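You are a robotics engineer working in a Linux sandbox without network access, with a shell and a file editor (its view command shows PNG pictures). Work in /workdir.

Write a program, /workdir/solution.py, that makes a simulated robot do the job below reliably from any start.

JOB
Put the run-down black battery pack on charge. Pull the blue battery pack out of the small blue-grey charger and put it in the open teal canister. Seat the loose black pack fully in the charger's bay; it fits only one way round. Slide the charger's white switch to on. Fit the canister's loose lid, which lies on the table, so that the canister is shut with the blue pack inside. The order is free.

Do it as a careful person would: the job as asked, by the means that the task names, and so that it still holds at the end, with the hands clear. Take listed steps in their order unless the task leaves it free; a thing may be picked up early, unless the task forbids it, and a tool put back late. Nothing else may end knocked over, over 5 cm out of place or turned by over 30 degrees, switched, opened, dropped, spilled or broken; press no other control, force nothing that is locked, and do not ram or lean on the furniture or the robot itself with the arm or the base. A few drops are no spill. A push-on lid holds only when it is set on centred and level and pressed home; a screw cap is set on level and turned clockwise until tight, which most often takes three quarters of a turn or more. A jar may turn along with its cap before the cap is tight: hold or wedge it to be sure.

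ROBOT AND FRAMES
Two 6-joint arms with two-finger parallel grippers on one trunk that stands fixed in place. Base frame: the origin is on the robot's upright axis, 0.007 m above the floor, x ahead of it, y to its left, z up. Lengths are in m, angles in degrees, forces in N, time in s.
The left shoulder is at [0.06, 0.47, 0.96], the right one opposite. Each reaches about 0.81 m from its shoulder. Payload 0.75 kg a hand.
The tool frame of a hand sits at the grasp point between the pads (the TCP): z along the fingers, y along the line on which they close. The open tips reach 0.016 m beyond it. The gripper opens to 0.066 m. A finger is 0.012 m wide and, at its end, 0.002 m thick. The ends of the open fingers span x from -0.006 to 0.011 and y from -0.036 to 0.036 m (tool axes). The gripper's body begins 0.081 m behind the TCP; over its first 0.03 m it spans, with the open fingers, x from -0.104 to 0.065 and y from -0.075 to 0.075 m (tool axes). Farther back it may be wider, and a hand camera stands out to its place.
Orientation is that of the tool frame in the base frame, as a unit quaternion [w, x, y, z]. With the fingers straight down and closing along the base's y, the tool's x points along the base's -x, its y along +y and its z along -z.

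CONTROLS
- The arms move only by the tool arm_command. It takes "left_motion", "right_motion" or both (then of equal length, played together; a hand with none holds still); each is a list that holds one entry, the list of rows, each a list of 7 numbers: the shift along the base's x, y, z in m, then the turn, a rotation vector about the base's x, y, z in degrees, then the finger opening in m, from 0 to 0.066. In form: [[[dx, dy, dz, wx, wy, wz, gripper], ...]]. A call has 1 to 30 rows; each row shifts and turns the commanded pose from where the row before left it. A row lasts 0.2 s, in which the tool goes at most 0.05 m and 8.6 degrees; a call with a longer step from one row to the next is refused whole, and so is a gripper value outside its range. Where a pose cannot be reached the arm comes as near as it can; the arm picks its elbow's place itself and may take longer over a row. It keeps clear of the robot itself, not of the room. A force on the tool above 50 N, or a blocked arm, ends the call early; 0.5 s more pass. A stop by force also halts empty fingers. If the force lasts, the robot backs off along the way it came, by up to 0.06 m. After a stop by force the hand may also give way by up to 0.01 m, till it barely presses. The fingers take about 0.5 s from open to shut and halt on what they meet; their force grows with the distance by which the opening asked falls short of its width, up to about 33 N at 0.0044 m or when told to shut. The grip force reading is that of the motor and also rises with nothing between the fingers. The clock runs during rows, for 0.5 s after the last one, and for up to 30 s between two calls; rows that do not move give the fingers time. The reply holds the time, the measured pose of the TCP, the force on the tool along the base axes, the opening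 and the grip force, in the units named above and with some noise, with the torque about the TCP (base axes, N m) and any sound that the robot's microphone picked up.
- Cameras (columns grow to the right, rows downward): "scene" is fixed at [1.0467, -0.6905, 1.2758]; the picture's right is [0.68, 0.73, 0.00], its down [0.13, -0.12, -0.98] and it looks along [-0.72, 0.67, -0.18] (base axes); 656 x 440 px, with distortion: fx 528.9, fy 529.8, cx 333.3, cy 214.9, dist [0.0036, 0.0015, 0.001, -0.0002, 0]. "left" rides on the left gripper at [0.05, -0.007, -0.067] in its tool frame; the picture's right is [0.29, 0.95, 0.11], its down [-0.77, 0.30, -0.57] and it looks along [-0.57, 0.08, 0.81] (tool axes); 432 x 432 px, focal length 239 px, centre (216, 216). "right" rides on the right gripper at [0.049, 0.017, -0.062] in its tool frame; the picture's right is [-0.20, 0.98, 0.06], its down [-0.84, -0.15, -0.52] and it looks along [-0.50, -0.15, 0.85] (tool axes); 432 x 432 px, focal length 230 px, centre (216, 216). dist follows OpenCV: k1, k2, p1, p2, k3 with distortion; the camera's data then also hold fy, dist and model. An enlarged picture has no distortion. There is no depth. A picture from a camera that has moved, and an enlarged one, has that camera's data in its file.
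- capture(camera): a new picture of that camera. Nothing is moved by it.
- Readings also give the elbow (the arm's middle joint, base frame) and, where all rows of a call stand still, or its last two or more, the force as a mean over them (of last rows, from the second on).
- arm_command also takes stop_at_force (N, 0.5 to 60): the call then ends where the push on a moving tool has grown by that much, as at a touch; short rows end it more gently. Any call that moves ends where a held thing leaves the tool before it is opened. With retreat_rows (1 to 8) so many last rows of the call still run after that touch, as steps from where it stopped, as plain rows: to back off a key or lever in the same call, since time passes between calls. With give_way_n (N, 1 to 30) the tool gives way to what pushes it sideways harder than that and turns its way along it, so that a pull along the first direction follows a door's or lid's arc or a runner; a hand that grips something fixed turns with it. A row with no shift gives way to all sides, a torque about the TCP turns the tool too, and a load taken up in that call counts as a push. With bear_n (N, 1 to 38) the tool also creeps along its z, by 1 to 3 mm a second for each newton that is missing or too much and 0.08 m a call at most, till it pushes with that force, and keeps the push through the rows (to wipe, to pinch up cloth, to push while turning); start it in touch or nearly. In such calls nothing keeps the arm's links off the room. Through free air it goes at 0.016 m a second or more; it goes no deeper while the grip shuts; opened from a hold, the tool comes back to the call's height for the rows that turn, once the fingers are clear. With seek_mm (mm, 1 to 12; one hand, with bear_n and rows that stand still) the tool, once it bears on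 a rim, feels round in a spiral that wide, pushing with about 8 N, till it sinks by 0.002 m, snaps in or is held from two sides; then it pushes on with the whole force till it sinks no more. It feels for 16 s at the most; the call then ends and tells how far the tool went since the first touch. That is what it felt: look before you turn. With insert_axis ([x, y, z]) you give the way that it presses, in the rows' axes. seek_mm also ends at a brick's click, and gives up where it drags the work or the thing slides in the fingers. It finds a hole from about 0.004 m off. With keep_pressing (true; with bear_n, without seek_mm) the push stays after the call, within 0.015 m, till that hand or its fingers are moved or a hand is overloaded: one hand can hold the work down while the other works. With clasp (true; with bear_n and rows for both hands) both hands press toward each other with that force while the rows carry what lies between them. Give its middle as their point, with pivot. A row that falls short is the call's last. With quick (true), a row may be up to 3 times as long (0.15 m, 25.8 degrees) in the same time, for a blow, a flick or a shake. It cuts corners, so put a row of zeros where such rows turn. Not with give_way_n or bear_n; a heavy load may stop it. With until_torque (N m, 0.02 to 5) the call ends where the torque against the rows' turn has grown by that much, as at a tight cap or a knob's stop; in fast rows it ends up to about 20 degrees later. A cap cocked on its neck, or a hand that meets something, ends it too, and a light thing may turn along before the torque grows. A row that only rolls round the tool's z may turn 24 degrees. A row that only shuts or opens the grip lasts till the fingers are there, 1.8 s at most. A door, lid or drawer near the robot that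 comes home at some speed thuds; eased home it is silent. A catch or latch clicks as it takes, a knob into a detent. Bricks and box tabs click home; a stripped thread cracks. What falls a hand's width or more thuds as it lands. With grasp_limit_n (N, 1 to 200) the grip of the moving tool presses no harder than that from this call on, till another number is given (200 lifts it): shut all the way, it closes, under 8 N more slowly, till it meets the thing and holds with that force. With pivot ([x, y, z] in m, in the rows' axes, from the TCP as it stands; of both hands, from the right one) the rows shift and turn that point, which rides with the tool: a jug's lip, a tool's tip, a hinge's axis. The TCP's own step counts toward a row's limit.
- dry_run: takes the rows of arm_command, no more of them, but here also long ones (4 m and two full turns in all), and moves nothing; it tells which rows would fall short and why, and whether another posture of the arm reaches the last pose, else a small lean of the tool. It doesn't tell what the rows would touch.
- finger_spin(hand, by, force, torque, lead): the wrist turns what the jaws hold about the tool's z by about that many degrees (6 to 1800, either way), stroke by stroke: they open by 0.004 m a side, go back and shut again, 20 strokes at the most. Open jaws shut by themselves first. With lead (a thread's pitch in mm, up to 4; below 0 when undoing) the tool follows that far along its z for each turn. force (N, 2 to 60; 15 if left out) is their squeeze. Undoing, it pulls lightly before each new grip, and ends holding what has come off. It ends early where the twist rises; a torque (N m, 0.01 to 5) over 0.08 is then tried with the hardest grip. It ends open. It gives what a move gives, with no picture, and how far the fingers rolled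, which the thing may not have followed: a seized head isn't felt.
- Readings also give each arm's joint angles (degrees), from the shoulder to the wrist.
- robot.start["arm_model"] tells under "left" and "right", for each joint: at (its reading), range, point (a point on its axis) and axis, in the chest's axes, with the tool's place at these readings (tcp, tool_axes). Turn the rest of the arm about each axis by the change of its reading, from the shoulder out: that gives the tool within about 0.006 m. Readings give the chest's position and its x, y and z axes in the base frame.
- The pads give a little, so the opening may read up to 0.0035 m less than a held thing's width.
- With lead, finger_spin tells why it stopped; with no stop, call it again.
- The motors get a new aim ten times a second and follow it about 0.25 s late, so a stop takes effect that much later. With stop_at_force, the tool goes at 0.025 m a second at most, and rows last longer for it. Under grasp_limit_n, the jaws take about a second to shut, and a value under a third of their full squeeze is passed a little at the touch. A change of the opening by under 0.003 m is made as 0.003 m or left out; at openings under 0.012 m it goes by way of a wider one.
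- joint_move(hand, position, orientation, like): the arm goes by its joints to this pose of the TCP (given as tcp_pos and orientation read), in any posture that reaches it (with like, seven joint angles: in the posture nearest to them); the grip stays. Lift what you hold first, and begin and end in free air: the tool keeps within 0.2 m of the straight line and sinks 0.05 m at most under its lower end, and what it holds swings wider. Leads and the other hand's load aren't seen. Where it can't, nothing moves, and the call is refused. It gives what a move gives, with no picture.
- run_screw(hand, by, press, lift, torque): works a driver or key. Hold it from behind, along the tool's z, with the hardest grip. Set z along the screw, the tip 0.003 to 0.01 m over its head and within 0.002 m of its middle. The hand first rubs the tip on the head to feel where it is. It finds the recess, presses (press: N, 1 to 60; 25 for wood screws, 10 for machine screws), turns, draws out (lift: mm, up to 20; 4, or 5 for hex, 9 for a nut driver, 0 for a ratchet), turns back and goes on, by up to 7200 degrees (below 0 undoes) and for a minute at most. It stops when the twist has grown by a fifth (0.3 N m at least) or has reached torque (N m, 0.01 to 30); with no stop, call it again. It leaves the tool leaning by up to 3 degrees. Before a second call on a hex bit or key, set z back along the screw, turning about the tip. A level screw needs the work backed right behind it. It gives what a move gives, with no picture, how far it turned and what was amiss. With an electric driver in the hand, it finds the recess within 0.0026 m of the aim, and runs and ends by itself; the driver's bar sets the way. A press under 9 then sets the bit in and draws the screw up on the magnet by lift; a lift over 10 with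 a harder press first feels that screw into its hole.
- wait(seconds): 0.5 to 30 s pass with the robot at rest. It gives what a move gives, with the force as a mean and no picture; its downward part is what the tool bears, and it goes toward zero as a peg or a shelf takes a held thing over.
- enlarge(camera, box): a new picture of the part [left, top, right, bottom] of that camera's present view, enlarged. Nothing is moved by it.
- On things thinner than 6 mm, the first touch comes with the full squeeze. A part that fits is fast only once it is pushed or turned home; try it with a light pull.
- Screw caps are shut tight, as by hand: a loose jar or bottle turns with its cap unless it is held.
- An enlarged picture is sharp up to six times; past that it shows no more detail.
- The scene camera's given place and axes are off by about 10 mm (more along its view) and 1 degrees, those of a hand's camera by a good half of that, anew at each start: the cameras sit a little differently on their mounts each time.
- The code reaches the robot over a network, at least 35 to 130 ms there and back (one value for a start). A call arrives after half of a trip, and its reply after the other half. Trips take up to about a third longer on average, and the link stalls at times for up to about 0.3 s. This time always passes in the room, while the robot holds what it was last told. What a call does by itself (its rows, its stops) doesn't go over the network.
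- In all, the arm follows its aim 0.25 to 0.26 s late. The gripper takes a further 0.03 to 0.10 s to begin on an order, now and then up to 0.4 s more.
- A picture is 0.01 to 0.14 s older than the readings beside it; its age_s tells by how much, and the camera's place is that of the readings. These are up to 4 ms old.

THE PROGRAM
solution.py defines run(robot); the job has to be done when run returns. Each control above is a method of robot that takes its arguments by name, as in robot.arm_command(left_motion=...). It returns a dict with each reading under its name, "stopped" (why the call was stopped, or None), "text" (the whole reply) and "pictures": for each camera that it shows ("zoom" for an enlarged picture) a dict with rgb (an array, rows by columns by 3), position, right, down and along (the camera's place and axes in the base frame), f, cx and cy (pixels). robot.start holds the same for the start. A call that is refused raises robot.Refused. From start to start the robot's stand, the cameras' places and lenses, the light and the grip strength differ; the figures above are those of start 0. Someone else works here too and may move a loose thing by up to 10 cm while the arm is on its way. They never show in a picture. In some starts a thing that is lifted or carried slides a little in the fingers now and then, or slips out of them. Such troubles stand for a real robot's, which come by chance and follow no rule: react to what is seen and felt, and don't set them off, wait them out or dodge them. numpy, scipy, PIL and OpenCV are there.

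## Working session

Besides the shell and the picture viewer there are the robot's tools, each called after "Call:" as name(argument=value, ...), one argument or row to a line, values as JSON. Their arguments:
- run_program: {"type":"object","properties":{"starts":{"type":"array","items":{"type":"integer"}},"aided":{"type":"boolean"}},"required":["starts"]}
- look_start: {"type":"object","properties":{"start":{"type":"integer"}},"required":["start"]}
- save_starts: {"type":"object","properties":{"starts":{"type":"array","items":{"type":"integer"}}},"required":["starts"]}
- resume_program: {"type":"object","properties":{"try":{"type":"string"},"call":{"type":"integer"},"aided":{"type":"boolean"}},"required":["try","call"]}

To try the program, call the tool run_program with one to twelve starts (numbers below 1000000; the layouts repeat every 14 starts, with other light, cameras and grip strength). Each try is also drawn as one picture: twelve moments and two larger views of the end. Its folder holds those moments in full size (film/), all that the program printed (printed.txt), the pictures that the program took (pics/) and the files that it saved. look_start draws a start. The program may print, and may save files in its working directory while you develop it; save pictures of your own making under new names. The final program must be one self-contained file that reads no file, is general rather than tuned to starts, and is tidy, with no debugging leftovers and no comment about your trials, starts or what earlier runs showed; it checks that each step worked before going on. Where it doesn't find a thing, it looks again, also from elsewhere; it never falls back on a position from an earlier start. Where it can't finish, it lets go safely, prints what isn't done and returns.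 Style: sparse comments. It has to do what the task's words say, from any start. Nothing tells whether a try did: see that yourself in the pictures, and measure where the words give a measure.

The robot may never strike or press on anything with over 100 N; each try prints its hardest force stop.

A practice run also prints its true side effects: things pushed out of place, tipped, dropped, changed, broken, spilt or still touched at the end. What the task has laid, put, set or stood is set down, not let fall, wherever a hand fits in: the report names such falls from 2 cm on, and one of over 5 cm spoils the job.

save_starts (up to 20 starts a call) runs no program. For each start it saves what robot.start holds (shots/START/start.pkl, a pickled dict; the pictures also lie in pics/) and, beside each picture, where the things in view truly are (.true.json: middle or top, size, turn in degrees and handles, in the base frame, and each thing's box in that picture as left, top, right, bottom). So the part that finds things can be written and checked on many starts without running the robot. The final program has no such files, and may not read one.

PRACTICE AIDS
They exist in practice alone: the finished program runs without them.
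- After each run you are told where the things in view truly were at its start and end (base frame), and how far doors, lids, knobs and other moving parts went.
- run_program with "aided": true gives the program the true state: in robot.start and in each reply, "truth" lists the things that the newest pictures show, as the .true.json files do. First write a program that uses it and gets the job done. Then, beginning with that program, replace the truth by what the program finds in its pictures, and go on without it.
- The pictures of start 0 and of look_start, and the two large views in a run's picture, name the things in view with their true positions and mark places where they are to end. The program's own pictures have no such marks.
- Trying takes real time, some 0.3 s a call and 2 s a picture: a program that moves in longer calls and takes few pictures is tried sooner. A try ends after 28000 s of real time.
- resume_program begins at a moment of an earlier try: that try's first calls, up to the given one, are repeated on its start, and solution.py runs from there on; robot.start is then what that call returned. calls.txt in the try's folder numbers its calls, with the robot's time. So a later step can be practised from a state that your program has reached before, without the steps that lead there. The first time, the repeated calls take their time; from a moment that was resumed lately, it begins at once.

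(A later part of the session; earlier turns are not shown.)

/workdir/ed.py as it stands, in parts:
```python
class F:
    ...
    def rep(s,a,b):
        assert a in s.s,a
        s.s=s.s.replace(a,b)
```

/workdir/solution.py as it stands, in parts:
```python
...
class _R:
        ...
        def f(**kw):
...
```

```bash
cd /workdir && cat dev.py ss.sh sh.py ed.py; cat src/10_base.py
```

```text
# ---- development hooks
import pickle as _pk, time as _time
np.set_printoptions(precision=4, suppress=True, linewidth=200)
_LOG = []; _CAL = []; _ST = {'truth': {}, 't': 0}
_OUT = []
def dbg(*a): _OUT.append(' '.join(map(str, (f"[{_ST['t']:.0f}|{_ST.get('n',0)}]", *a))))
def true(name): return _ST['truth'].get(name)
def tshow(*names):
    for n in names:
        t = true(n)
        if t: dbg('  TRUE', n, t['centre'], t.get('yaw'), t.get('tilt'), t.get('now', ''))
class _R:
    def __init__(s, r): s.r = r; s.start = r.start; s.Refused = r.Refused; s.note(r.start)
    def note(s, x):
        for t in x.get('truth') or []: _ST['truth'][t['name']] = t
        _ST['t'] = x.get('t', _ST['t']); _ST['x'] = x
    def __getattr__(s, k):
        def f(**kw):
            x = getattr(s.r, k)(**kw); _ST['n'] = _ST.get('n', 0) + 1; s.note(x)
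            if k not in ('capture', 'enlarge'):
                extra = [l for l in x['text'].split('\n') if not l.startswith(('left_', 'right_', 'chest', 't:', 'stops so far')) and 'joints allow' not in l]
                if extra: dbg('  !!', ' | '.join(extra)[:260])
            else:
                _ST['pic'] = list(x['pictures'].values())[0]
                if 'heard' in x['text']: dbg('  !! capture', x['text'][:200])
            return x
        return f
_look = Arm.look
def _look2(s):
    v = _look(s); v.id = len(_LOG)
    _LOG.append(dict(pic=_ST['pic'], side=s.side, q=s.q, read=(s.read.p, s.read.R), tool=(s.pose.p, s.pose.R), cam=(v.pose.p, v.pose.R), opening=s.opening, truth=list(_ST['truth'].values()), t=_ST['t'], n=_ST['n'], fits=[]))
    return v
Arm.look = _look2
_NM = {'charger': 'battery charger', 'canister': 'canister', 'lid': 'lid', 'blue': 'blue battery pack', 'black': 'black battery pack', 'blue pack': 'blue battery pack', 'black pack': 'black battery pack', 'switch': 'charger switch'}
def mm(v): return (np.asarray(v) * 1e3).round(1)
_note = Bench.note
def _note2(s, name, pose):
    c = s.arm.camera.inv() @ pose; _LOG[-1]['fits'].append((name, c.p, c.R, pose.score, getattr(pose.model, 'size', None)))
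    s.table.surprise = -1; ok = _note(s, name, pose); t = true(_NM[name]); m = s.models[name]
    _ST['line'] += f" {name[:5]} {pose.score:.2f}/{s.table.surprise:.0f}" + ('' if ok else ' REJECTED') + (str(mm(s.table[name].p - [*t['centre'][:2], t['foot_top_z'][0]]).round().astype(int)) if t and ok and 'centre' in t else '')
    if s.table.perched.get(name): _ST['line'] += f' PERCH t{pose.tilt:.0f}'
    if isinstance(m, Pack) and m.top[2] < 1: _ST['line'] += f" LIE h{m.size[2] * 1e3:.0f} top{m.top.astype(int)} truetilt {t and t.get('tilt')}"
    return ok
Bench.note = _note2
for _n in ('blue_is_inside', 'switch_slid'):
    def _w(s, _f=getattr(Job, _n), _n=_n):
        r = _f(s); dbg('  check', _n, r); return r
    setattr(Job, _n, _w)
_pib = Job.pack_in_bay
def _pib2(s):
    r = _pib(s); dbg('  in_bay centre', mm(r([0, 0, .015]) + BAY - [0, 0, .019]), 'tilt', round(r.tilt), 'yaw', round(r.yaw, 1), rel('black', 'charger')); return r
Job.pack_in_bay = _pib2
_blook = Bench.look
def _blook2(s, *w, **k):
    _ST['line'] = ''; r = _blook(s, *w, **k); dbg(f'  look#{len(_LOG) - 1}', ','.join(n[:5] for n in w), ':', _ST['line']); return r
Bench.look = _blook2
_reg = Bench.regard_load
def _reg2(s):
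    g = s.grasp; _reg(s); h = s.grasp; P = s.arm.pose @ h; c = s.arm.camera.inv() @ P
    _LOG[-1]['fits'].append((s.held, c.p, c.R, getattr(h, 'score', 0), getattr(s.models[s.held], 'size', None)))
    _ST['line'] += ' HELD ' + ('lost' if h is g else f"{h.score:.2f} d{mm(h.p - g.p)} r{np.degrees(rotvec(h.R @ g.R.T)).round(1)} tilt {P.tilt:.0f}/{(true(_NM[s.held]) or {}).get('tilt')}")
Bench.regard_load = _reg2
def rel(a, b):
    a, b = true(_NM[a]), true(_NM[b])
    if not a or not b: return ''
    return f"{mm(about(Z, -b['yaw'] - 90) @ np.subtract(a['centre'], b['centre'])).round().astype(int)} {'now ' + str(a['now']) if 'now' in a else 'yaw %.0f' % wrap(a['yaw'] - b['yaw'])} tilt {a.get('tilt')}/{b.get('tilt')} @{mm(b['centre']).astype(int)}"
_PAIR = dict(put_back=('black', 'charger'), pull_blue=('blue', 'charger'), stow_blue=('blue', 'canister'), seat_black=('black', 'charger'), switch_on=('switch', 'charger'), shut_canister=('lid', 'canister'))
def _trace(cls, name):
    f = getattr(cls, name)
    def g(s, *a, **k):
        _ST['mv'] = ''
        try: return f(s, *a, **k)
        finally:
            x = f"{_ST['mv']}" if isinstance(a[0], Pose) else mm(s.pose.p[2] - a[0]) if name == 'touch_down' else round(a[0], 4)
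            dbg(' ', name, x, f"o{s.opening * 1e3:.1f} z{s.pose.p[2] * 1e3:.1f} L{angle(s.pose.R[:, 2], -Z):.0f} " + (f"lat{s.force[:2] @ unit(s.pose.p - s.shoulder)[:2]:.0f} " if name == "bear" else "") + f"F{s.force[2]:.0f}", rel(*_ST['pair']) if 'pair' in _ST else '')
    setattr(cls, name, g)
for _n in ('settle', 'touch_down', 'bear', 'lift', 'grip'): _trace(Arm, _n)
_mv = Arm.move
def _mv2(s, t, *a, **k):
    _mv(s, t, *a, **k); _ST['mv'] = _ST.get('mv', '') + str(mm(s.pose.p - t.p).round().astype(int))
Arm.move = _mv2
_FOL = []; _fo = Arm.follow
def _fo2(s, path, opening=None, press=None):
    e = dict(side=s.side, q0=s.q, aim0=s.aim, path=np.array(path), press=press, held=s.opening < 0.05, n=_ST.get('n'))
    _fo(s, path, opening, press); T, J, pts = s.chain(s.q); _FOL.append(dict(e, q=s.q, aim=s.aim, way=s.way, J=J, pts=pts, T=(T.p, T.R)))
    if press and np.any(path[-1] != e['q0']): dbg('  pressmove', press, mm(s.pose.p - s.chain(path[-1])[0].p), f"o{s.opening * 1e3:.1f} L{angle(s.pose.R[:, 2], -Z):.1f} F{s.force.round()}", rel(*_ST['pair']))
Arm.follow = _fo2
def _step(name):
    f = getattr(Job, name)
    def g(s, *a):
        _ST['pair'] = _PAIR[name]; dbg('STEP', name)
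        try: return f(s, *a)
        except Trouble as e: dbg('TROUBLE', e); raise
    g.__name__ = name; setattr(Job, name, g)
if 'Job' in globals():
    for _n in _PAIR: _step(_n)
_run = run
def run(robot):
    t0 = _time.process_time()
    try: _run(_R(robot))
    except Trouble as e: dbg('ENDED', e)
    except Exception as e:
        import traceback; dbg('CRASH', repr(e), [(f.name, f.lineno) for f in traceback.extract_tb(e.__traceback__)][-5:])
    finally:
        _pk.dump(_LOG, open('log.pkl', 'wb')); _pk.dump(_FOL, open('fol.pkl', 'wb')); dbg('cpu', round(_time.process_time() - t0, 1), 'pics', len(_LOG)); open('dbg.txt', 'w').write('\n'.join(_OUT) + '\n')
# short summary of the last (or given) run
R=${1:-$(ls runs | tail -1 | cut -c1-3)}
for d in $(ls -d runs/$R*/); do echo "== $d $(grep -a 'grip 0.066' $d/dbg.txt | tail -1 | sed 's/.* F[-0-9]* //; s/@.*//') $(grep -a cpu $d/dbg.txt) sw $(grep -a 'check switch' $d/dbg.txt | awk '{printf $NF" "}')"; grep -a "TROUBLE\|CRASH\|ENDED\|stopped\|out of reach\|lost\|REJECTED\|thud\|inside False\|LIE\|PERCH" $d/dbg.txt | grep -av "click | stopped\|TROUBLE forced$" | sed 's/; the commanded.*//' | tr -s ' ' | cut -c1-${2:-150} | head -${3:-14}; done
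# sh.py run idx,idx.. [k] [ncols] : pictures with the fits drawn
from lg import *
MOD={'charger':charger_model(switch_box()),'canister':CANISTER,'lid':LID}
ims=[];k=float(sys.argv[1]);nc=int(sys.argv[2])
for arg in sys.argv[3:]:
    pat,idx=arg.split(':')
    for n,L in logs(pat):
        for i in (range(len(L)) if idx=='' else map(int,idx.split(','))):
            e=L[i];v=view_of(e)
            ims.append(draw(v,[(MOD.get(f[0]) or Pack(*f[4:]),v.pose@Pose(f[1],f[2])) for f in e['fits']],2,text=f"{n} #{i} t{e['t']:.0f}"))
mont(ims,'pics/a.png',nc,k/2)
class F:
    def __init__(s,n): import glob; s.p=glob.glob(f'/workdir/src/{n}*.py')[0] if n[0].isdigit() else '/workdir/'+n; s.s=open(s.p).read()
    def __enter__(s): return s
    def __exit__(s,t,*a):
        if t is None: open(s.p,'w').write(s.s)
    def sub(s,a,b,new):
        i=s.s.index(a);j=s.s.index(b,i+1) if b else len(s.s);s.s=s.s[:i]+new+s.s[j:]
    def rep(s,a,b):
        assert a in s.s,a
        s.s=s.s.replace(a,b)
"""Swaps the pack in the charger, switches the charger on and shuts the old pack in the canister."""
import contextlib
import copy
import itertools

import cv2
import numpy as np
from scipy.spatial.transform import Rotation

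X, Y, Z = np.eye(3)
OPEN = 0.066
TIP = 0.016


class Trouble(Exception):
    """A step did not work."""


def unit(v):
    return v / (np.linalg.norm(v, axis=-1, keepdims=True) + 1e-12)


def turn(vector):
    return Rotation.from_rotvec(vector).as_matrix()


def about(axis, degrees):
    return turn(np.radians(degrees) * np.asarray(axis))


def rotvec(R):
    return Rotation.from_matrix(R).as_rotvec()


def swing(a, b):
    """The smallest rotation that takes direction a to direction b."""
    axis = np.cross(a, b)
    return turn(unit(axis) * np.arctan2(np.linalg.norm(axis), a @ b))


def wrap(degrees, period=360):
    return (degrees + period / 2) % period - period / 2


def heading(v):
    return np.degrees(np.arctan2(v[1], v[0]))


def angle(a, b):
    return np.degrees(np.arccos(np.clip(unit(a) @ unit(b), -1, 1)))


class Pose:
    """A frame; calling it maps its own points to those of its parent."""

    def __init__(self, p=(0, 0, 0), R=np.eye(3)):
        self.p, self.R = np.array(p, float), np.array(R, float)

    def __call__(self, points):
        return np.asarray(points) @ self.R.T + self.p

    def __matmul__(self, other):
        return Pose(self(other.p), self.R @ other.R)

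    def inv(self):
        return Pose(-self.R.T @ self.p, self.R.T)

    def shifted(self, d):
        return Pose(self.p + d, self.R)

    def turned(self, R, centre):
        return Pose(centre + R @ (self.p - centre), R @ self.R)

    def near(self, other, distance, degrees):
        return np.linalg.norm(self.p - other.p) < distance and np.linalg.norm(rotvec(self.R @ other.R.T)) < np.radians(degrees)

    @property
    def yaw(self):
        return heading(self.R[:, 1]) - 90

    @property
    def tilt(self):
        return angle(self.R[:, 2], Z)
```

```bash
cd /workdir && python3 - <<'E'
from ed import F
with F('50') as f:
    f.rep("yaws, keep = np.arange(-90, 90, 10), 6", "yaws, keep = np.arange(-90, 90, 10), 12 if near is None and name not in self.fallen else 6")
E
cat src/*.py > solution.py && python3 -c "import solution"; cat src/30_hand.py
```

```text
# ---------------------------------------------------------------- the arms

HAND_BODY = np.vstack([Box(low, high, 0).skin() for low, high in [
    ((-0.02, -0.075, -0.105), (0.02, 0.075, -0.081)), ((-0.035, -0.035, -0.23), (0.03, 0.035, -0.081)),
    ((-0.104, -0.025, -0.135), (-0.04, 0.025, -0.09)), ((0.04, -0.025, -0.085), (0.066, 0.025, -0.056))]])


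class Fingers:
    """The fingers' edges and volume in the tool frame."""

    # start (x, y from the pad, distance from the tip), direction, length
    LINES = [((0.0065, 0, 0), (0.208, 0.08, 1), 0.04), ((-0.0036, 0, 0), (-0.321, 0.08, 1), 0.05),
             ((0.0065, 0.0017, 0), (0.208, 0.415, 1), 0.033), ((-0.0036, 0, 0), (1, 0, 0), 0.01),
             ((0.0007, 0.0015, 0.0184), (0.214, 0.08, 1), 0.025), ((0.0007, 0.0015, 0.0184), (-0.33, 0.08, 1), 0.03)]
    # distance from the tip, x from and to, y from and to
    SECTIONS = [(0, -0.0036, 0.0065, 0, 0.002), (0.045, -0.018, 0.016, 0.0036, 0.02), (0.065, -0.025, 0.029, 0.005, 0.026)]

    def __init__(self, opening):
        self.tip = np.array([0, opening / 2, -TIP])

    def edges(self, eye):
        rows = []
        for side, (start, way, length) in itertools.product((-1, 1), self.LINES):
            a, d = (self.tip + start) * [1, side, -1], np.multiply(way, [1, side, -1])
            rows.append(edge_rows(line(a + 0.001 * d, a + (length - 0.001) * d, 20 if length > 0.02 else 8), unit(d), 1.0))
        return np.vstack(rows)

    def pieces(self):
        for side, pair in itertools.product((-1, 1), zip(self.SECTIONS, self.SECTIONS[1:])):
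            yield (self.tip + [(x, y, s[0]) for s in pair for x in s[1:3] for y in s[3:]]) * [1, side, -1]


def locate_fingers(views, opening):
    """Where the fingers truly are in the tool frame as it is read; the views are given in that frame."""
    fingers = Fingers(opening)
    starts = slid(views, fingers, Pose(), (0.014, 0.012, 0.016))
    return max((fit(views, fingers, start, [0.005] * 3 + [0.5] * 3) for start in starts), key=lambda f: f.score)


def hand_points(opening):
    """Points all over the hand, in the tool frame."""
    fingers = [piece[:4] + s * (piece[4:] - piece[:4]) for piece in Fingers(opening).pieces() for s in np.linspace(0, 1, 7)]
    return np.vstack([HAND_BODY, *fingers])


def by_tips(point, R):
    """The tool pose that puts the middle between the fingertips at a point."""
    return Pose(point - R @ [0.0014, 0, TIP], R)


def by_toes(point, R):
    """The same for the fingertips' lower corners."""
    return Pose(point - R @ [-0.0036, 0, TIP], R)


def attitude(azimuth, lean, bank=0):
    """Fingers pointing down and out toward `azimuth`, the camera on their upper side."""
    return about(Z, azimuth) @ about(X, bank) @ about(Y, -lean) @ np.diag([1.0, -1, -1])


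class Arm:
    """An arm whose joints sag, stick and read a little off; it learns all three as it works."""

    # how far the command has to lead a joint that turns backward, and one that turns forward
    LEAD = np.radians([[-0.15, -2.8, -0.8, -0.14, -0.45, -0.12], [0.15, -0.3, 0.1, 0.14, 0.1, 0.12]])
    JITTER = np.radians([0.08, 0.17, 0.33, 0.18, 0.28, 0.2])
    STIFFNESS = np.array([100, 265, 310, 105, 115, 10])  # N m / rad
    UPRIGHT = np.array([1, 1, 0.72, 0.8, 0.8, 0.8])  # the joints' shares in a hard push, of which the shoulder loses most
    LEAST_BEND = np.radians(22)

    def __init__(self, robot, side):
        self.robot, self.side = robot, side
        model = robot.start["arm_model"][side]
        chest = Pose(robot.start["chest position"], np.transpose(robot.start["chest axes"]))
        self.joints = [i for i, (low, high) in enumerate(model["range"]) if high > low]
        self.zero = np.radians(model["at"])[self.joints]
        self.limits = np.radians(model["range"])[self.joints] + np.radians([4, -4])
        self.limits[2, 0] = self.LEAST_BEND
        self.points = chest(model["point"])[self.joints]
        self.axes = unit(np.array(model["axis"])[self.joints]) @ chest.R.T
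        self.skews = np.array([np.cross(np.eye(3), axis) for axis in self.axes])
        self.tool = chest @ Pose(model["tcp"], Rotation.from_matrix(np.transpose(model["tool_axes"])).as_matrix())
        self.shoulder, self.outward = self.points[1], np.sign(self.points[1, 1])
        self.offsets = np.zeros(9)  # of the six joint readings, then of the camera's turn on its mount
        self.span = np.linalg.norm(self.wrist(self.chain(self.limits[:, 0])[0]))
        self.lead, self.doubt = self.LEAD.copy(), np.array([self.JITTER, self.JITTER]) ** 2
        self.way = np.zeros(6, int)
        self.asked, self.pressing, self.adrift = OPEN, 0, True
        self.mount, self.mount_score = Pose(), 0
        self.heard = ""
        self.take(robot.start)
        self.home = self.aim = self.q
        self.finger_views = [self.in_tool_frame(robot.start["pictures"][side])]
        self.on_tool = self.finger_views[0].pose

    def take(self, reply):
        w, x, y, z = reply[f"{self.side}_orientation"]
        self.read = Pose(reply[f"{self.side}_tcp_pos"], Rotation.from_quat([x, y, z, w]).as_matrix())
        self.q = self.solve(self.read, np.radians(reply[f"{self.side}_joint angles"])[self.joints], true=False)
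        self.force = np.array(reply[f"{self.side}_contact_force"])
        self.opening = reply[f"{self.side}_opening"]
        self.listen(reply)

    def listen(self, reply):
        self.heard += "".join(text for text in reply["text"].split("\n") if text.startswith("heard"))

    @property
    def snapped(self):
        """Whether something has snapped in and not popped out again."""
        return self.heard.rfind("snap") > self.heard.rfind("pop")

    @property
    def popped(self):
        return self.heard.rfind("pop") > self.heard.rfind("snap")

    def chain(self, q, true=True):
        """The tool's pose, true or as read, its Jacobian and the joints' places."""
        R, t, axes, points = np.eye(3), np.zeros(3), [], []
        for axis, point, K, a in zip(self.axes, self.points, self.skews, q - self.zero + true * self.offsets[:6]):
            axes.append(R @ axis)
            points.append(R @ point + t)
            R = R @ (np.eye(3) + np.sin(a) * K + (1 - np.cos(a)) * K @ K)
            t = points[-1] - R @ point
        tool, axes, points = Pose(t, R) @ self.tool, np.array(axes), np.array(points)
        return tool, np.hstack([np.cross(axes, tool.p - points), axes]).T, points

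    @property
    def pose(self):
        return self.chain(self.q)[0]

    def solve(self, target, q, true=True):
        q = q.copy()
        for _ in range(30):
            tool, J, _ = self.chain(q, true)
            error = np.r_[target.p - tool.p, rotvec(target.R @ tool.R.T)]
            if np.abs(error).max() < 1e-5:
                break
            step = np.linalg.solve(J.T @ J + 1e-5 * np.eye(6), J.T @ error)
            q += step * min(1, 0.4 / np.abs(step).max())
            q[2] = max(q[2], 0.1)
        return q

    def wrist(self, pose):
        return pose.p - pose.R[:, 2] * np.linalg.norm(self.tool.p - self.points[4]) - self.shoulder

    def spare(self, pose):
        return self.span - np.linalg.norm(self.wrist(pose))

    def posture(self, target):
        """Joint angles for a pose, with the elbow up and the wrist bent down, or None."""
        if self.spare(target) < 0:
            return None
        bearing = heading(self.wrist(target)) - heading(self.points[4] - self.shoulder)
        seed = np.r_[self.zero[0] + np.radians(bearing) * self.axes[0, 2], np.radians([20, 70, 0, 70, 0])]
        tool, J, _ = self.chain(seed)
        rest = target.R @ (swing(tool.R[:, 2], target.R[:, 2]) @ tool.R).T
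        seed[5] = rotvec(rest) @ target.R[:, 2] * np.sign(J[3:, 5] @ tool.R[:, 2])
        q = self.solve(target, seed)
        q[5] = np.radians(wrap(np.degrees(q[5])))
        allowed = np.all((q > self.limits[:, 0]) & (q < self.limits[:, 1]))
        return q if allowed and np.linalg.norm(self.chain(q)[0].p - target.p) < 0.001 else None

    def reaches(self, target):
        return self.posture(target) is not None

    def raised(self, pose, height):
        """The pose that much higher, drawn back as far as the arm's length demands."""
        x, y, z = self.wrist(pose)
        excess = np.hypot(x, y) - np.sqrt(max((self.span - 0.001) ** 2 - (z + height) ** 2, 0.01))
        return pose.shifted(height * Z - max(excess, 0) * unit(np.array([x, y, 0])))

    def straight(self, target, step, q=None):
        q = self.q if q is None else q
        start = self.chain(q)[0]
        shift, spin = target.p - start.p, rotvec(target.R @ start.R.T)
        n = int(max(np.linalg.norm(shift) / step, np.linalg.norm(spin) / min(0.1, step * 12))) + 1
        path = []
        for s in np.arange(1, n + 1) / n:
            q = self.solve(Pose(start.p + s * shift, turn(s * spin) @ start.R), q)
            path.append(q)
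        return path

    def sweep(self, a, b):
        """A path on which all joints turn together, easing in and out."""
        n = int(np.max(np.abs(b - a) / np.radians([2.2, 2.2, 4, 6, 6, 6]))) + 2
        return [a + (b - a) * s * s * (3 - 2 * s) for s in np.arange(1, n + 1) / n]

    def command(self, aims, openings, rest=1):
        """Takes the commanded pose through joint aims; False if the arm stopped short."""
        aims = np.array([self.aim, *aims])
        aims[1:] = np.clip(aims[1:], self.limits[:, 0] - np.radians([3, 3, 6, 3, 3, 3]), self.limits[:, 1] + np.radians(3))
        poses, rows = [self.chain(q, true=False)[0] for q in aims], []
        for a, b, opening in zip(poses, poses[1:], openings):
            shift, spin = b.p - a.p, np.degrees(rotvec(b.R @ a.R.T))
            n = int(max(np.linalg.norm(shift) / 0.048, np.linalg.norm(spin) / 8.3)) + 1
            rows += [np.r_[shift / n, spin / n, opening].tolist()] * n
        self.asked = float(openings[-1])
        rows += [[0.0] * 6 + [self.asked]] * rest
        for i in range(0, len(rows), 30):
            reply = self.robot.arm_command(**{f"{self.side}_motion": [rows[i:i + 30]]})
            self.take(reply)
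            if reply["stopped"] or "out of reach" in reply["text"]:
                self.aim, self.pressing, self.adrift = self.q, 0, True
                return False
        self.aim = aims[-1]
        return True

    def anchor(self):
        """Rows are relative and a stop loses track of the commanded pose; a joint move in free air sets it anew."""
        aim, like = self.q + self.LEAD.mean(0), np.zeros(7)
        like[self.joints] = np.degrees(aim)
        pose = self.chain(aim, true=False)[0]
        try:
            reply = self.robot.joint_move(hand=self.side, position=pose.p.tolist(), like=like.tolist(),
                                          orientation=np.roll(Rotation.from_matrix(pose.R).as_quat(), 1).tolist())
        except self.robot.Refused:
            return
        self.take(reply)
        self.aim, self.adrift = aim, bool(reply["stopped"])

    def give(self, q, force):
        return -force * self.chain(q)[1][2] / self.STIFFNESS

    def follow(self, path, opening=None, press=None):
        """Runs a joint path, leading each joint by its sag and friction.

        With `press` the hand is taken to be in touch, and bears down with that many newtons by the path's end.
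        """
        start, turned, aims = self.q, self.q, []
        for q, force in zip(path, np.linspace(self.pressing, press or 0, len(path) + 1)[1:]):
            moving = np.abs(q - turned) > 0.4 * self.JITTER
            self.way, turned = np.where(moving, q > turned, self.way), np.where(moving, q, turned)
            aims.append(q + self.way.choose(self.lead) + self.give(q, force))
        self.pressing = press or 0
        if not self.command(aims, np.linspace(self.asked, self.asked if opening is None else opening, len(path) + 1)[1:]):
            raise Trouble("the arm was stopped")
        self.doubt += (self.JITTER * (0.15 + 1.5 * np.linalg.norm((self.q - start)[1:5]))) ** 2
        if press is None and not self.adrift:
            for j in np.flatnonzero(turned != start):
                self.learn((self.way[j], j), self.aim[j] - self.q[j], self.JITTER[j])

    def learn(self, slot, lead, jitter):
        spread = self.doubt[slot] + jitter ** 2
        gain, most = self.doubt[slot] / spread, 3 * np.sqrt(spread)
        self.lead[slot] += gain * np.clip(lead - self.lead[slot], -most, most)
        self.doubt[slot] *= 1 - gain

    def move(self, target, step=0.008, **how):
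        self.follow(self.straight(target, step), **how)

    def settle(self, target, within=0.0015, tries=4):
        for attempt in range(tries):
            self.move(target)
            miss = np.linalg.norm((self.pose.p - target.p) * [1, 1, 0.6])
            if miss < within and np.linalg.norm(rotvec(target.R @ self.pose.R.T)) < 15 * within:
                break
            if attempt and miss > 0.008:
                raise Trouble("something is in the hand's way")

    def touch_down(self, height):
        """Lowers the hand till it rests on something, which it should with the tool at about that height."""
        start = self.pose
        for beyond in (0.001, 0.004, 0.007, 0.01):
            before = self.pose.p[2]
            self.move(start.shifted(min(height - beyond - start.p[2], -0.003) * Z), 0.003, press=0)
            if self.pose.p[2] > height - beyond + 0.004 or (beyond > 0.001 and self.pose.p[2] > before - 0.0012):
                break

    def bear(self, force, q=None, share=1):
        """Bears down from the middle of the joints' friction, which then keeps the hand from sliding."""
        q = self.q if q is None else q
        forces = np.linspace(self.pressing, force, int(abs(force - self.pressing) / 5) + 2)[1:]
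        self.pressing = force
        if not self.command([q + self.lead.mean(0) + self.give(q, f * share) for f in forces], [self.asked] * len(forces)):
            raise Trouble("the arm was stopped")

    def lift(self, height):
        if self.pressing:
            self.bear(0)
        target = self.raised(self.pose, height)
        for _ in range(2):
            if self.pose.p[2] < target.p[2] - 0.007:
                self.move(target, 0.004)

    def grip(self, opening):
        self.command([self.aim], [opening])

    def in_tool_frame(self, picture):
        view = View(picture)
        view.pose = self.read.inv() @ view.pose
        return view

    def look(self):
        reply = self.robot.capture(camera=self.side)
        self.listen(reply)
        view = self.in_tool_frame(reply["pictures"][self.side])
        if self.opening > OPEN - 0.001 and (len(self.finger_views) < 4 or self.mount_score < 0.6):
            self.finger_views.append(copy.copy(view))
            fingers = locate_fingers(self.finger_views[-4:], self.opening)
            self.mount, self.mount_score = fingers.inv(), fingers.score
        self.on_tool = view.pose = self.mount @ view.pose
        view.hidden = np.max([view.outline(piece, 4) for piece in Fingers(self.opening).pieces()], 0)
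        view.pose = self.camera
        return view

    @property
    def camera(self):
        return self.pose @ Pose(R=turn(self.offsets[6:])) @ self.on_tool

    def sensitivity(self, point):
        """How the seen pose of a thing at `point` changes with the offsets."""
        tool, J, points = self.chain(self.q)
        axes, points = np.vstack([J[3:].T, tool.R.T]), np.vstack([points, [tool.p] * 3])
        return np.hstack([np.cross(axes, point - points), axes]).T
```

Call:
run_program(
  starts=[62,63,64,65,66,67,68,69,70,71,72,73],
)

```text
start 62: the program ran to its end; ended at 256 s after 138 calls; force stops 0; side effects: none; picture: runs/048_start62/film.png
truly, at the start (base frame, m): battery charger middle [0.591, -0.26, 0.916], turned -92.0 degrees; blue battery pack middle [0.611, -0.261, 0.946], turned -92.0 degrees; canister middle [0.458, -0.094, 0.964], turned -92.0 degrees; black battery pack middle [0.39, -0.337, 0.912], turned -87.0 degrees; charger bay top [0.611, -0.261, 0.931], turned -92.0 degrees; charger switch middle [0.562, -0.271, 0.934], slid to 0.0 (shut 0.0, open 0.014); wooden word sign middle [0.641, 0.545, 0.945], turned -54.0 degrees
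truly, at the end (base frame, m): battery charger middle [0.588, -0.259, 0.916], turned -92.0 degrees; canister middle [0.457, -0.093, 0.964], turned -93.0 degrees; black battery pack middle [0.608, -0.26, 0.946], turned -93.0 degrees; charger bay top [0.608, -0.26, 0.931], turned -92.0 degrees; charger switch middle [0.559, -0.284, 0.934], slid to 0.014 (shut 0.0, open 0.014); wooden word sign middle [0.641, 0.545, 0.945], turned -54.0 degrees; battery charger cord middle [0.567, -0.472, 0.909]
truly, parts that move: charger switch slides from 0 (shut) to 14 (open) mm: 0 at the start, 0 to 14 on the way, 14 at the end; pig spring turns from -25 (shut) to 25 (open) degrees: -0 at the start, -0 to -0 on the way, -0 at the end; yellow pig body turns from -22 (shut) to 22 (open) degrees: 0 at the start, 0 to 0 on the way, 0 at the end

start 63: the program ran to its end; ended at 254 s after 145 calls; force stops 0; side effects: none; picture: runs/048_start63/film.png
truly, at the start (base frame, m): battery charger middle [0.563, 0.176, 0.925], turned -92.0 degrees; blue battery pack middle [0.583, 0.175, 0.955], turned -92.0 degrees; canister middle [0.428, 0.341, 0.974], turned -92.0 degrees; black battery pack middle [0.365, 0.126, 0.921], turned -84.0 degrees; charger bay top [0.583, 0.175, 0.94], turned -92.0 degrees; charger switch middle [0.534, 0.165, 0.943], slid to 0.0 (shut 0.0, open 0.014)
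truly, at the end (base frame, m): battery charger middle [0.564, 0.176, 0.925], turned -93.0 degrees; canister middle [0.432, 0.34, 0.974], turned -92.0 degrees; black battery pack middle [0.585, 0.176, 0.955], turned -92.0 degrees; charger bay top [0.584, 0.175, 0.94], turned -93.0 degrees; charger switch middle [0.535, 0.152, 0.943], slid to 0.014 (shut 0.0, open 0.014); lid middle [0.432, 0.34, 1.049], turned -134.0 degrees
truly, parts that move: charger switch slides from 0 (shut) to 14 (open) mm: 0 at the start, 0 to 14 on the way, 14 at the end

start 64: the program ran to its end; ended at 316 s after 174 calls; force stops 0; side effects: none; picture: runs/048_start64/film.png
truly, at the start (base frame, m): battery charger middle [0.587, 0.19, 0.922], turned -94.0 degrees; blue battery pack middle [0.607, 0.188, 0.951], turned -94.0 degrees; canister middle [0.459, 0.36, 0.97], turned -94.0 degrees; black battery pack middle [0.391, 0.115, 0.918], turned -107.0 degrees; charger bay top [0.607, 0.188, 0.937], turned -94.0 degrees; charger switch middle [0.558, 0.18, 0.94], slid to 0.0 (shut 0.0, open 0.014)
truly, at the end (base frame, m): battery charger middle [0.587, 0.189, 0.922], turned -94.0 degrees; canister middle [0.461, 0.358, 0.97], turned -95.0 degrees; black battery pack middle [0.607, 0.188, 0.952], turned -94.0 degrees; charger bay top [0.607, 0.188, 0.937], turned -94.0 degrees; charger switch middle [0.557, 0.166, 0.94], slid to 0.014 (shut 0.0, open 0.014); lid middle [0.461, 0.358, 1.046], turned -109.0 degrees
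truly, parts that move: charger switch slides from 0 (shut) to 14 (open) mm: 0 at the start, 0 to 14 on the way, 14 at the end

start 65: the program ran to its end; ended at 234 s after 126 calls; force stops 0; side effects: none; picture: runs/048_start65/film.png
truly, at the start (base frame, m): battery charger middle [0.585, -0.214, 0.925], turned -95.0 degrees; blue battery pack middle [0.605, -0.215, 0.954], turned -95.0 degrees; canister middle [0.459, -0.043, 0.973], turned -95.0 degrees; black battery pack middle [0.403, -0.258, 0.921], turned -81.0 degrees; charger bay top [0.605, -0.215, 0.94], turned -95.0 degrees; charger switch middle [0.556, -0.223, 0.943], slid to 0.0 (shut 0.0, open 0.014); wooden word sign middle [0.627, 0.598, 0.953], turned -42.0 degrees
truly, at the end (base frame, m): battery charger middle [0.579, -0.215, 0.925], turned -94.0 degrees; canister middle [0.454, -0.046, 0.973], turned -97.0 degrees; black battery pack middle [0.599, -0.216, 0.955], turned -94.0 degrees; charger bay top [0.599, -0.216, 0.94], turned -94.0 degrees; charger switch middle [0.55, -0.239, 0.943], slid to 0.014 (shut 0.0, open 0.014); wooden word sign middle [0.627, 0.598, 0.953], turned -42.0 degrees; battery charger cord middle [0.552, -0.427, 0.918]; battery charger plug middle [0.609, -0.537, 0.945], turned -95.0 degrees
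truly, parts that move: charger switch slides from 0 (shut) to 14 (open) mm: 0 at the start, 0 to 14 on the way, 14 at the end; pig spring turns from -25 (shut) to 25 (open) degrees: -0 at the start, -0 to -0 on the way, -0 at the end; yellow pig body turns from -22 (shut) to 22 (open) degrees: 0 at the start, 0 to 0 on the way, 0 at the end

start 66: the program ran to its end; ended at 281 s after 156 calls; force stops 0; side effects: none; picture: runs/048_start66/film.png
truly, at the start (base frame, m): battery charger middle [0.551, -0.164, 0.925], turned -91.0 degrees; blue battery pack middle [0.571, -0.164, 0.955], turned -91.0 degrees; canister middle [0.413, -0.002, 0.974], turned -91.0 degrees; black battery pack middle [0.377, -0.254, 0.921], turned -74.0 degrees; charger bay top [0.571, -0.164, 0.94], turned -91.0 degrees; charger switch middle [0.523, -0.175, 0.943], slid to 0.0 (shut 0.0, open 0.014); battery charger cord middle [0.535, -0.378, 0.918]; battery charger plug middle [0.596, -0.485, 0.946], turned -91.0 degrees; wooden word sign middle [0.612, 0.628, 0.954], turned -38.0 degrees
truly, at the end (base frame, m): battery charger middle [0.549, -0.165, 0.925], turned -92.0 degrees; canister middle [0.413, 0.0, 0.974], turned -90.0 degrees; black battery pack middle [0.569, -0.166, 0.955], turned -93.0 degrees; charger bay top [0.569, -0.166, 0.94], turned -92.0 degrees; charger switch middle [0.52, -0.19, 0.943], slid to 0.014 (shut 0.0, open 0.014); battery charger cord middle [0.532, -0.379, 0.918]; battery charger plug middle [0.596, -0.485, 0.946], turned -91.0 degrees; wooden word sign middle [0.612, 0.628, 0.954], turned -38.0 degrees
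truly, parts that move: charger switch slides from 0 (shut) to 14 (open) mm: 0 at the start, 0 to 14 on the way, 14 at the end; pig spring turns from -25 (shut) to 25 (open) degrees: -0 at the start, -0 to -0 on the way, -0 at the end; yellow pig body turns from -22 (shut) to 22 (open) degrees: 0 at the start, 0 to 0 on the way, 0 at the end

start 67: the program ran to its end; ended at 253 s after 143 calls; force stops 0; side effects: none; picture: runs/048_start67/film.png
truly, at the start (base frame, m): battery charger middle [0.616, -0.27, 0.915], turned -97.0 degrees; blue battery pack middle [0.636, -0.272, 0.945], turned -97.0 degrees; canister middle [0.496, -0.094, 0.964], turned -97.0 degrees; black battery pack middle [0.441, -0.31, 0.911], turned -96.0 degrees; charger bay top [0.636, -0.272, 0.93], turned -97.0 degrees; charger switch middle [0.587, -0.278, 0.933], slid to 0.0 (shut 0.0, open 0.014); wooden word sign middle [0.681, 0.46, 0.944], turned -48.0 degrees
truly, at the end (base frame, m): battery charger middle [0.612, -0.268, 0.915], turned -97.0 degrees; canister middle [0.495, -0.094, 0.964], turned -97.0 degrees; black battery pack middle [0.632, -0.27, 0.945], turned -97.0 degrees; charger bay top [0.632, -0.27, 0.93], turned -97.0 degrees; charger switch middle [0.581, -0.291, 0.933], slid to 0.014 (shut 0.0, open 0.014); battery charger cord middle [0.576, -0.48, 0.908]; wooden word sign middle [0.681, 0.46, 0.944], turned -48.0 degrees
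truly, parts that move: charger switch slides from 0 (shut) to 14 (open) mm: 0 at the start, 0 to 14 on the way, 14 at the end; yellow pig body turns from -22 (shut) to 22 (open) degrees: 0 at the start, 0 to 0 on the way, 0 at the end; pig spring turns from -25 (shut) to 25 (open) degrees: -0 at the start, -0 to -0 on the way, -0 at the end

start 68: the program ran to its end; ended at 283 s after 174 calls; force stops 0; side effects: none; picture: runs/048_start68/film.png
truly, at the start (base frame, m): battery charger middle [0.557, -0.184, 0.929], turned -91.0 degrees; blue battery pack middle [0.577, -0.184, 0.959], turned -91.0 degrees; canister middle [0.42, -0.021, 0.977], turned -91.0 degrees; black battery pack middle [0.383, -0.269, 0.925], turned -89.0 degrees; charger bay top [0.577, -0.184, 0.944], turned -91.0 degrees; charger switch middle [0.528, -0.195, 0.947], slid to 0.0 (shut 0.0, open 0.014); wooden word sign middle [0.592, 0.607, 0.955], turned -97.0 degrees; battery charger cord middle [0.538, -0.397, 0.922]
truly, at the end (base frame, m): battery charger middle [0.556, -0.183, 0.929], turned -93.0 degrees; canister middle [0.422, -0.016, 0.977], turned -91.0 degrees; black battery pack middle [0.576, -0.184, 0.959], turned -92.0 degrees; charger bay top [0.576, -0.184, 0.944], turned -93.0 degrees; charger switch middle [0.527, -0.208, 0.947], slid to 0.014 (shut 0.0, open 0.014); wooden word sign middle [0.592, 0.607, 0.955], turned -97.0 degrees; battery charger cord middle [0.537, -0.397, 0.922]
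truly, parts that move: charger switch slides from 0 (shut) to 14 (open) mm: 0 at the start, 0 to 14 on the way, 14 at the end; pig spring turns from -25 (shut) to 25 (open) degrees: -0 at the start, -0 to -0 on the way, -0 at the end; yellow pig body turns from -22 (shut) to 22 (open) degrees: 0 at the start, 0 to 0 on the way, 0 at the end

start 69: the program ran to its end; ended at 258 s after 138 calls; force stops 0; side effects: none; picture: runs/048_start69/film.png
truly, at the start (base frame, m): battery charger middle [0.612, -0.271, 0.912], turned -97.0 degrees; blue battery pack middle [0.632, -0.274, 0.941], turned -97.0 degrees; canister middle [0.491, -0.096, 0.96], turned -97.0 degrees; black battery pack middle [0.407, -0.326, 0.908], turned -91.0 degrees; charger bay top [0.632, -0.274, 0.927], turned -97.0 degrees; charger switch middle [0.583, -0.28, 0.93], slid to 0.0 (shut 0.0, open 0.014)
truly, at the end (base frame, m): battery charger middle [0.616, -0.27, 0.912], turned -96.0 degrees; canister middle [0.491, -0.095, 0.96], turned -96.0 degrees; black battery pack middle [0.636, -0.273, 0.942], turned -95.0 degrees; charger bay top [0.636, -0.273, 0.927], turned -96.0 degrees; charger switch middle [0.585, -0.293, 0.93], slid to 0.014 (shut 0.0, open 0.014); battery charger cord middle [0.576, -0.481, 0.905]
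truly, parts that move: charger switch slides from 0 (shut) to 14 (open) mm: 0 at the start, 0 to 14 on the way, 14 at the end

start 70: the program ran to its end; ended at 236 s after 130 calls; force stops 0; side effects: none; picture: runs/048_start70/film.png
truly, at the start (base frame, m): battery charger middle [0.597, 0.165, 0.912], turned -95.0 degrees; blue battery pack middle [0.617, 0.164, 0.941], turned -95.0 degrees; canister middle [0.471, 0.337, 0.96], turned -95.0 degrees; black battery pack middle [0.389, 0.108, 0.908], turned -112.0 degrees; charger bay top [0.617, 0.164, 0.927], turned -95.0 degrees; charger switch middle [0.568, 0.156, 0.93], slid to 0.0 (shut 0.0, open 0.014)
truly, at the end (base frame, m): battery charger middle [0.594, 0.171, 0.912], turned -93.0 degrees; canister middle [0.471, 0.337, 0.96], turned -95.0 degrees; black battery pack middle [0.614, 0.17, 0.942], turned -93.0 degrees; charger bay top [0.614, 0.17, 0.927], turned -93.0 degrees; charger switch middle [0.564, 0.146, 0.93], slid to 0.014 (shut 0.0, open 0.014); lid middle [0.471, 0.337, 1.036], turned -113.0 degrees
truly, parts that move: charger switch slides from 0 (shut) to 14 (open) mm: 0 at the start, 0 to 14 on the way, 14 at the end

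start 71: the program ran to its end; ended at 243 s after 132 calls; force stops 0; side effects: none; picture: runs/048_start71/film.png
truly, at the start (base frame, m): battery charger middle [0.59, -0.219, 0.911], turned -96.0 degrees; blue battery pack middle [0.61, -0.221, 0.941], turned -96.0 degrees; canister middle [0.468, -0.045, 0.96], turned -96.0 degrees; black battery pack middle [0.423, -0.259, 0.907], turned -95.0 degrees; charger bay top [0.61, -0.221, 0.926], turned -96.0 degrees; charger switch middle [0.56, -0.228, 0.929], slid to 0.0 (shut 0.0, open 0.014); wooden word sign middle [0.642, 0.509, 0.943], turned -109.0 degrees
truly, at the end (base frame, m): battery charger middle [0.591, -0.22, 0.911], turned -97.0 degrees; canister middle [0.466, -0.042, 0.96], turned -94.0 degrees; black battery pack middle [0.611, -0.222, 0.941], turned -98.0 degrees; charger bay top [0.611, -0.222, 0.926], turned -97.0 degrees; charger switch middle [0.56, -0.242, 0.929], slid to 0.014 (shut 0.0, open 0.014); wooden word sign middle [0.642, 0.509, 0.943], turned -109.0 degrees; battery charger cord middle [0.553, -0.43, 0.904]; battery charger plug middle [0.604, -0.543, 0.932], turned -96.0 degrees
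truly, parts that move: charger switch slides from 0 (shut) to 14 (open) mm: 0 at the start, 0 to 14 on the way, 14 at the end

start 72: the program ran to its end; ended at 271 s after 152 calls; force stops 0; side effects: none; picture: runs/048_start72/film.png
truly, at the start (base frame, m): battery charger middle [0.574, -0.164, 0.916], turned -90.0 degrees; blue battery pack middle [0.594, -0.164, 0.945], turned -90.0 degrees; canister middle [0.433, -0.004, 0.964], turned -90.0 degrees; black battery pack middle [0.38, -0.26, 0.912], turned -107.0 degrees; charger bay top [0.594, -0.164, 0.931], turned -90.0 degrees; charger switch middle [0.546, -0.176, 0.934], slid to 0.0 (shut 0.0, open 0.014); wooden word sign middle [0.642, 0.596, 0.943], turned -68.0 degrees; battery charger cord middle [0.561, -0.378, 0.909]
truly, at the end (base frame, m): battery charger middle [0.566, -0.168, 0.916], turned -90.0 degrees; canister middle [0.433, -0.007, 0.964], turned -89.0 degrees; black battery pack middle [0.586, -0.168, 0.946], turned -90.0 degrees; charger bay top [0.586, -0.168, 0.931], turned -90.0 degrees; charger switch middle [0.538, -0.194, 0.934], slid to 0.014 (shut 0.0, open 0.014); battery charger cord middle [0.556, -0.381, 0.909]; wooden word sign middle [0.642, 0.596, 0.943], turned -68.0 degrees; battery charger plug middle [0.625, -0.484, 0.937], turned -90.0 degrees
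truly, parts that move: charger switch slides from 0 (shut) to 14 (open) mm: 0 at the start, 0 to 14 on the way, 14 at the end; pig spring turns from -25 (shut) to 25 (open) degrees: -0 at the start, -0 to -0 on the way, -0 at the end; yellow pig body turns from -22 (shut) to 22 (open) degrees: 0 at the start, 0 to 0 on the way, 0 at the end

start 73: the program ran to its end; ended at 248 s after 125 calls; force stops 0; side effects: none; picture: runs/048_start73/film.png
truly, at the start (base frame, m): battery charger middle [0.594, -0.115, 0.922], turned -86.0 degrees; blue battery pack middle [0.614, -0.114, 0.952], turned -86.0 degrees; canister middle [0.443, 0.035, 0.971], turned -86.0 degrees; black battery pack middle [0.414, -0.192, 0.918], turned -80.0 degrees; charger bay top [0.614, -0.114, 0.937], turned -86.0 degrees; charger switch middle [0.567, -0.129, 0.94], slid to 0.0 (shut 0.0, open 0.014); wooden word sign middle [0.485, 0.64, 0.947], turned -64.0 degrees; battery charger cord middle [0.596, -0.329, 0.915]; battery charger plug middle [0.667, -0.431, 0.943], turned -86.0 degrees
truly, at the end (base frame, m): battery charger middle [0.592, -0.115, 0.922], turned -87.0 degrees; canister middle [0.446, 0.033, 0.971], turned -88.0 degrees; black battery pack middle [0.612, -0.114, 0.952], turned -87.0 degrees; charger bay top [0.612, -0.114, 0.937], turned -87.0 degrees; charger switch middle [0.566, -0.143, 0.94], slid to 0.014 (shut 0.0, open 0.014); wooden word sign middle [0.485, 0.64, 0.947], turned -64.0 degrees; battery charger cord middle [0.595, -0.33, 0.915]; battery charger plug middle [0.667, -0.431, 0.943], turned -86.0 degrees; tall metal bird middle [0.784, 0.408, 1.331], turned -107.0 degrees
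truly, parts that move: charger switch slides from 0 (shut) to 14 (open) mm: 0 at the start, 0 to 14 on the way, 14 at the end; pig spring turns from -25 (shut) to 25 (open) degrees: -0 at the start, -0 to -0 on the way, -0 at the end; yellow pig body turns from -22 (shut) to 22 (open) degrees: 0 at the start, 0 to 0 on the way, 0 at the end
```

```bash
cd /workdir; cp -r src src_048; for d in runs/048*; do echo "$d printed: [$(cat $d/printed.txt)]"; done; ls runs/048_start62 runs/048_start62/film; head -c 1500 runs/048_start62/calls.txt; tail -8 runs/048_start62/calls.txt | cut -c1-250
```

```text
runs/048_start62 printed: []
runs/048_start63 printed: []
runs/048_start64 printed: []
runs/048_start65 printed: []
runs/048_start66 printed: []
runs/048_start67 printed: []
runs/048_start68 printed: []
runs/048_start69 printed: []
runs/048_start70 printed: []
runs/048_start71 printed: []
runs/048_start72 printed: []
runs/048_start73 printed: []
runs/048_start62:
calls.txt
film
film.png
pics
printed.txt
solution.py

runs/048_start62/film:
00_0s.png
01_22s.png
02_41s.png
03_53s.png
04_77s.png
05_96s.png
06_118s.png
07_139s.png
08_166s.png
09_186s.png
10_225s.png
11_256s.png
1 0.8 s joint_move
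2 7.4 s arm_command
3 10.4 s arm_command
4 10.4 s capture
5 15.8 s capture
6 16.7 s capture
7 17.5 s capture
8 22.0 s arm_command
9 22.0 s capture
10 29.5 s arm_command
11 29.5 s capture
12 31.6 s arm_command
13 32.6 s arm_command
14 34.2 s arm_command
15 35.4 s arm_command
16 36.8 s arm_command
17 37.9 s arm_command
18 39.7 s arm_command
19 40.9 s arm_command
20 41.8 s arm_command
21 43.6 s arm_command
22 45.0 s arm_command
23 47.1 s arm_command
24 48.5 s arm_command
25 48.6 s capture
26 53.4 s arm_command
27 53.5 s capture
28 55.6 s arm_command
29 57.2 s arm_command
30 58.4 s arm_command
31 59.6 s arm_command
32 62.5 s arm_command
33 63.7 s arm_command
34 70.5 s arm_command
35 77.1 s arm_command
36 78.6 s arm_command
37 78.7 s capture
38 80.4 s arm_command
39 81.8 s arm_command
40 83.0 s arm_command
41 84.5 s arm_command
42 84.6 s capture
43 89.7 s arm_command
44 89.7 s capture
45 93.0 s arm_command
46 93.9 s arm_command
47 95.7 s arm_command
48 97.4 s arm_command
49 98.5 s arm_command
50 102.7 s arm_command
51 104.1 s arm_command
52 104.2 s capture
53 111.1 s arm_command
54 117.7 s arm_command
55 120.0 s arm_command
56 120.1 s capture
57 121.9 s arm_command
58 123.3 s arm_command
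59 124.5 s arm_command
60 126.1 s arm_command
61 126.1 s capture
62 131.9 s arm_command
63 131.9 s capture
64 133.3 s arm_command
65 133.4 s capture
66 134.8 s arm_command
67 135.9 s arm_command
68 136.9 s arm_command
69 138.5 s arm_command
70 139.4 s arm_command
71 140.6 s arm_131 235.4 s arm_command
132 236.4 s arm_command
133 237.4 s arm_command
134 240.3 s arm_command
135 241.5 s arm_command
136 248.2 s arm_command
137 254.7 s arm_command
138 255.7 s arm_command
```

View /workdir/runs/048_start62/film.png

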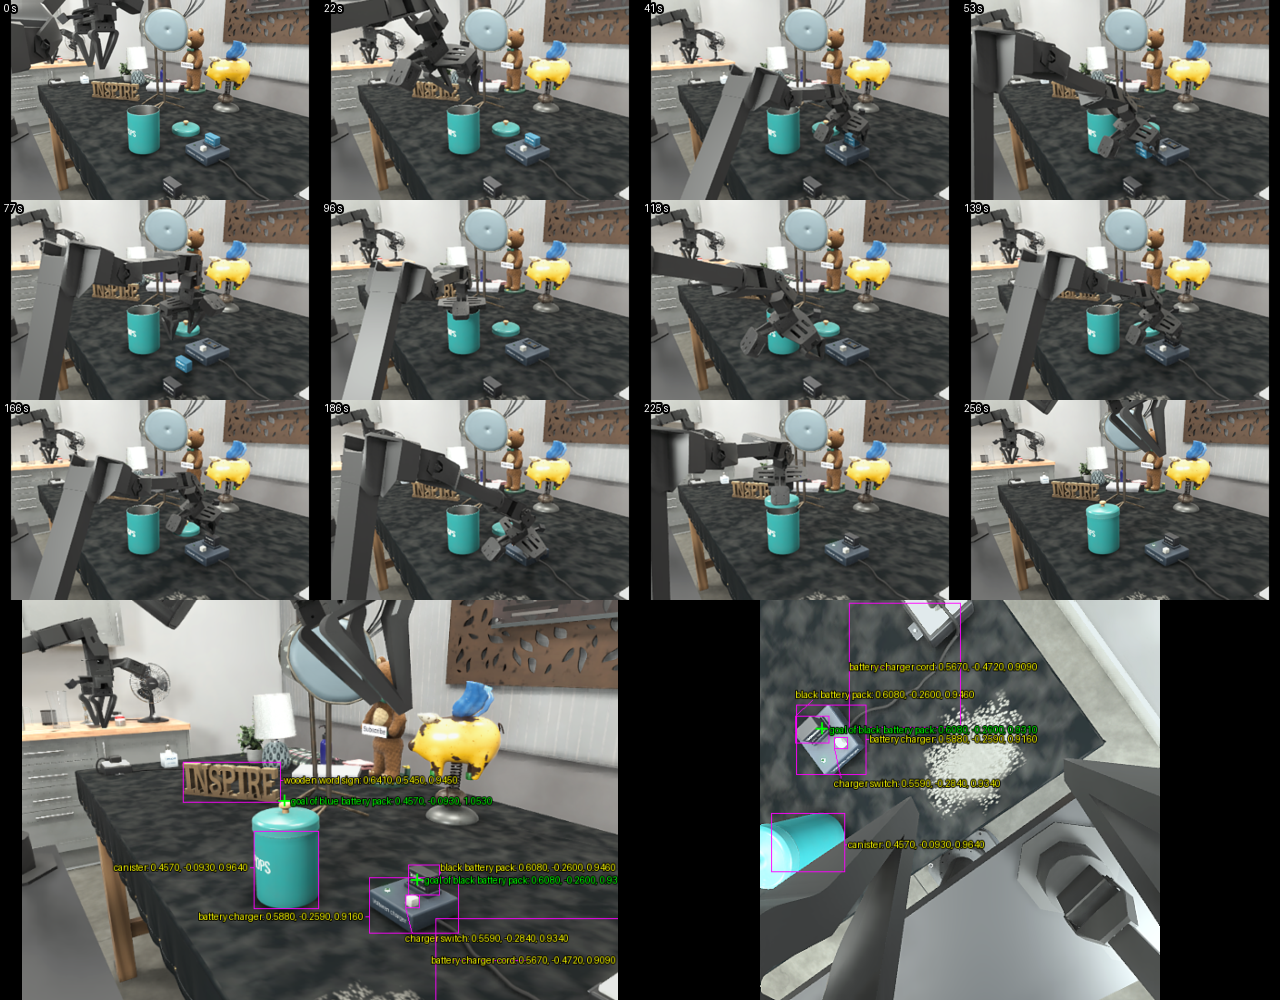

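```bash
cd /workdir && ls runs/048_start62/pics | head -70 | tr '\n' ' '; python3 - <<'E'
from PIL import Image
import glob
print(Image.open(sorted(glob.glob('runs/048_start62/film/*'))[-1]).size)
print(open(sorted(glob.glob('runs/048_start62/pics/*.json'))[0]).read()[:800])
E
```

```text
000_left.json 000_left.png 000_right.json 000_right.png 000_scene.json 000_scene.png 005_right.json 005_right.png 006_right.json 006_right.png 008_right.json 008_right.png 009_right.json 009_right.png 012_right.json 012_right.png 015_right.json 015_right.png 032_right.json 032_right.png 035_right.json 035_right.png 048_right.json 048_right.png 054_right.json 054_right.png 057_right.json 057_right.png 067_right.json 067_right.png 073_right.json 073_right.png 079_right.json 079_right.png 082_right.json 082_right.png 084_right.json 084_right.png 093_right.json 093_right.png 095_right.json 095_right.png 122_right.json 122_right.png 124_right.json 124_right.png 132_right.json 132_right.png 138_right.json 138_right.png 144_right.json 144_right.png 147_right.json 147_right.png 150_right.json 150_right.png 158_right.json 158_right.png (640, 400)
{"position": [0.2572, 0.4532, 1.2218], "right": [-0.2456, 0.9664, 0.0749], "down": [0.7642, 0.1455, 0.6283], "along": [0.5963, 0.2116, -0.7744], "f": 248.2, "cx": 216.0, "cy": 216.0, "age_s": 0.044}
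```

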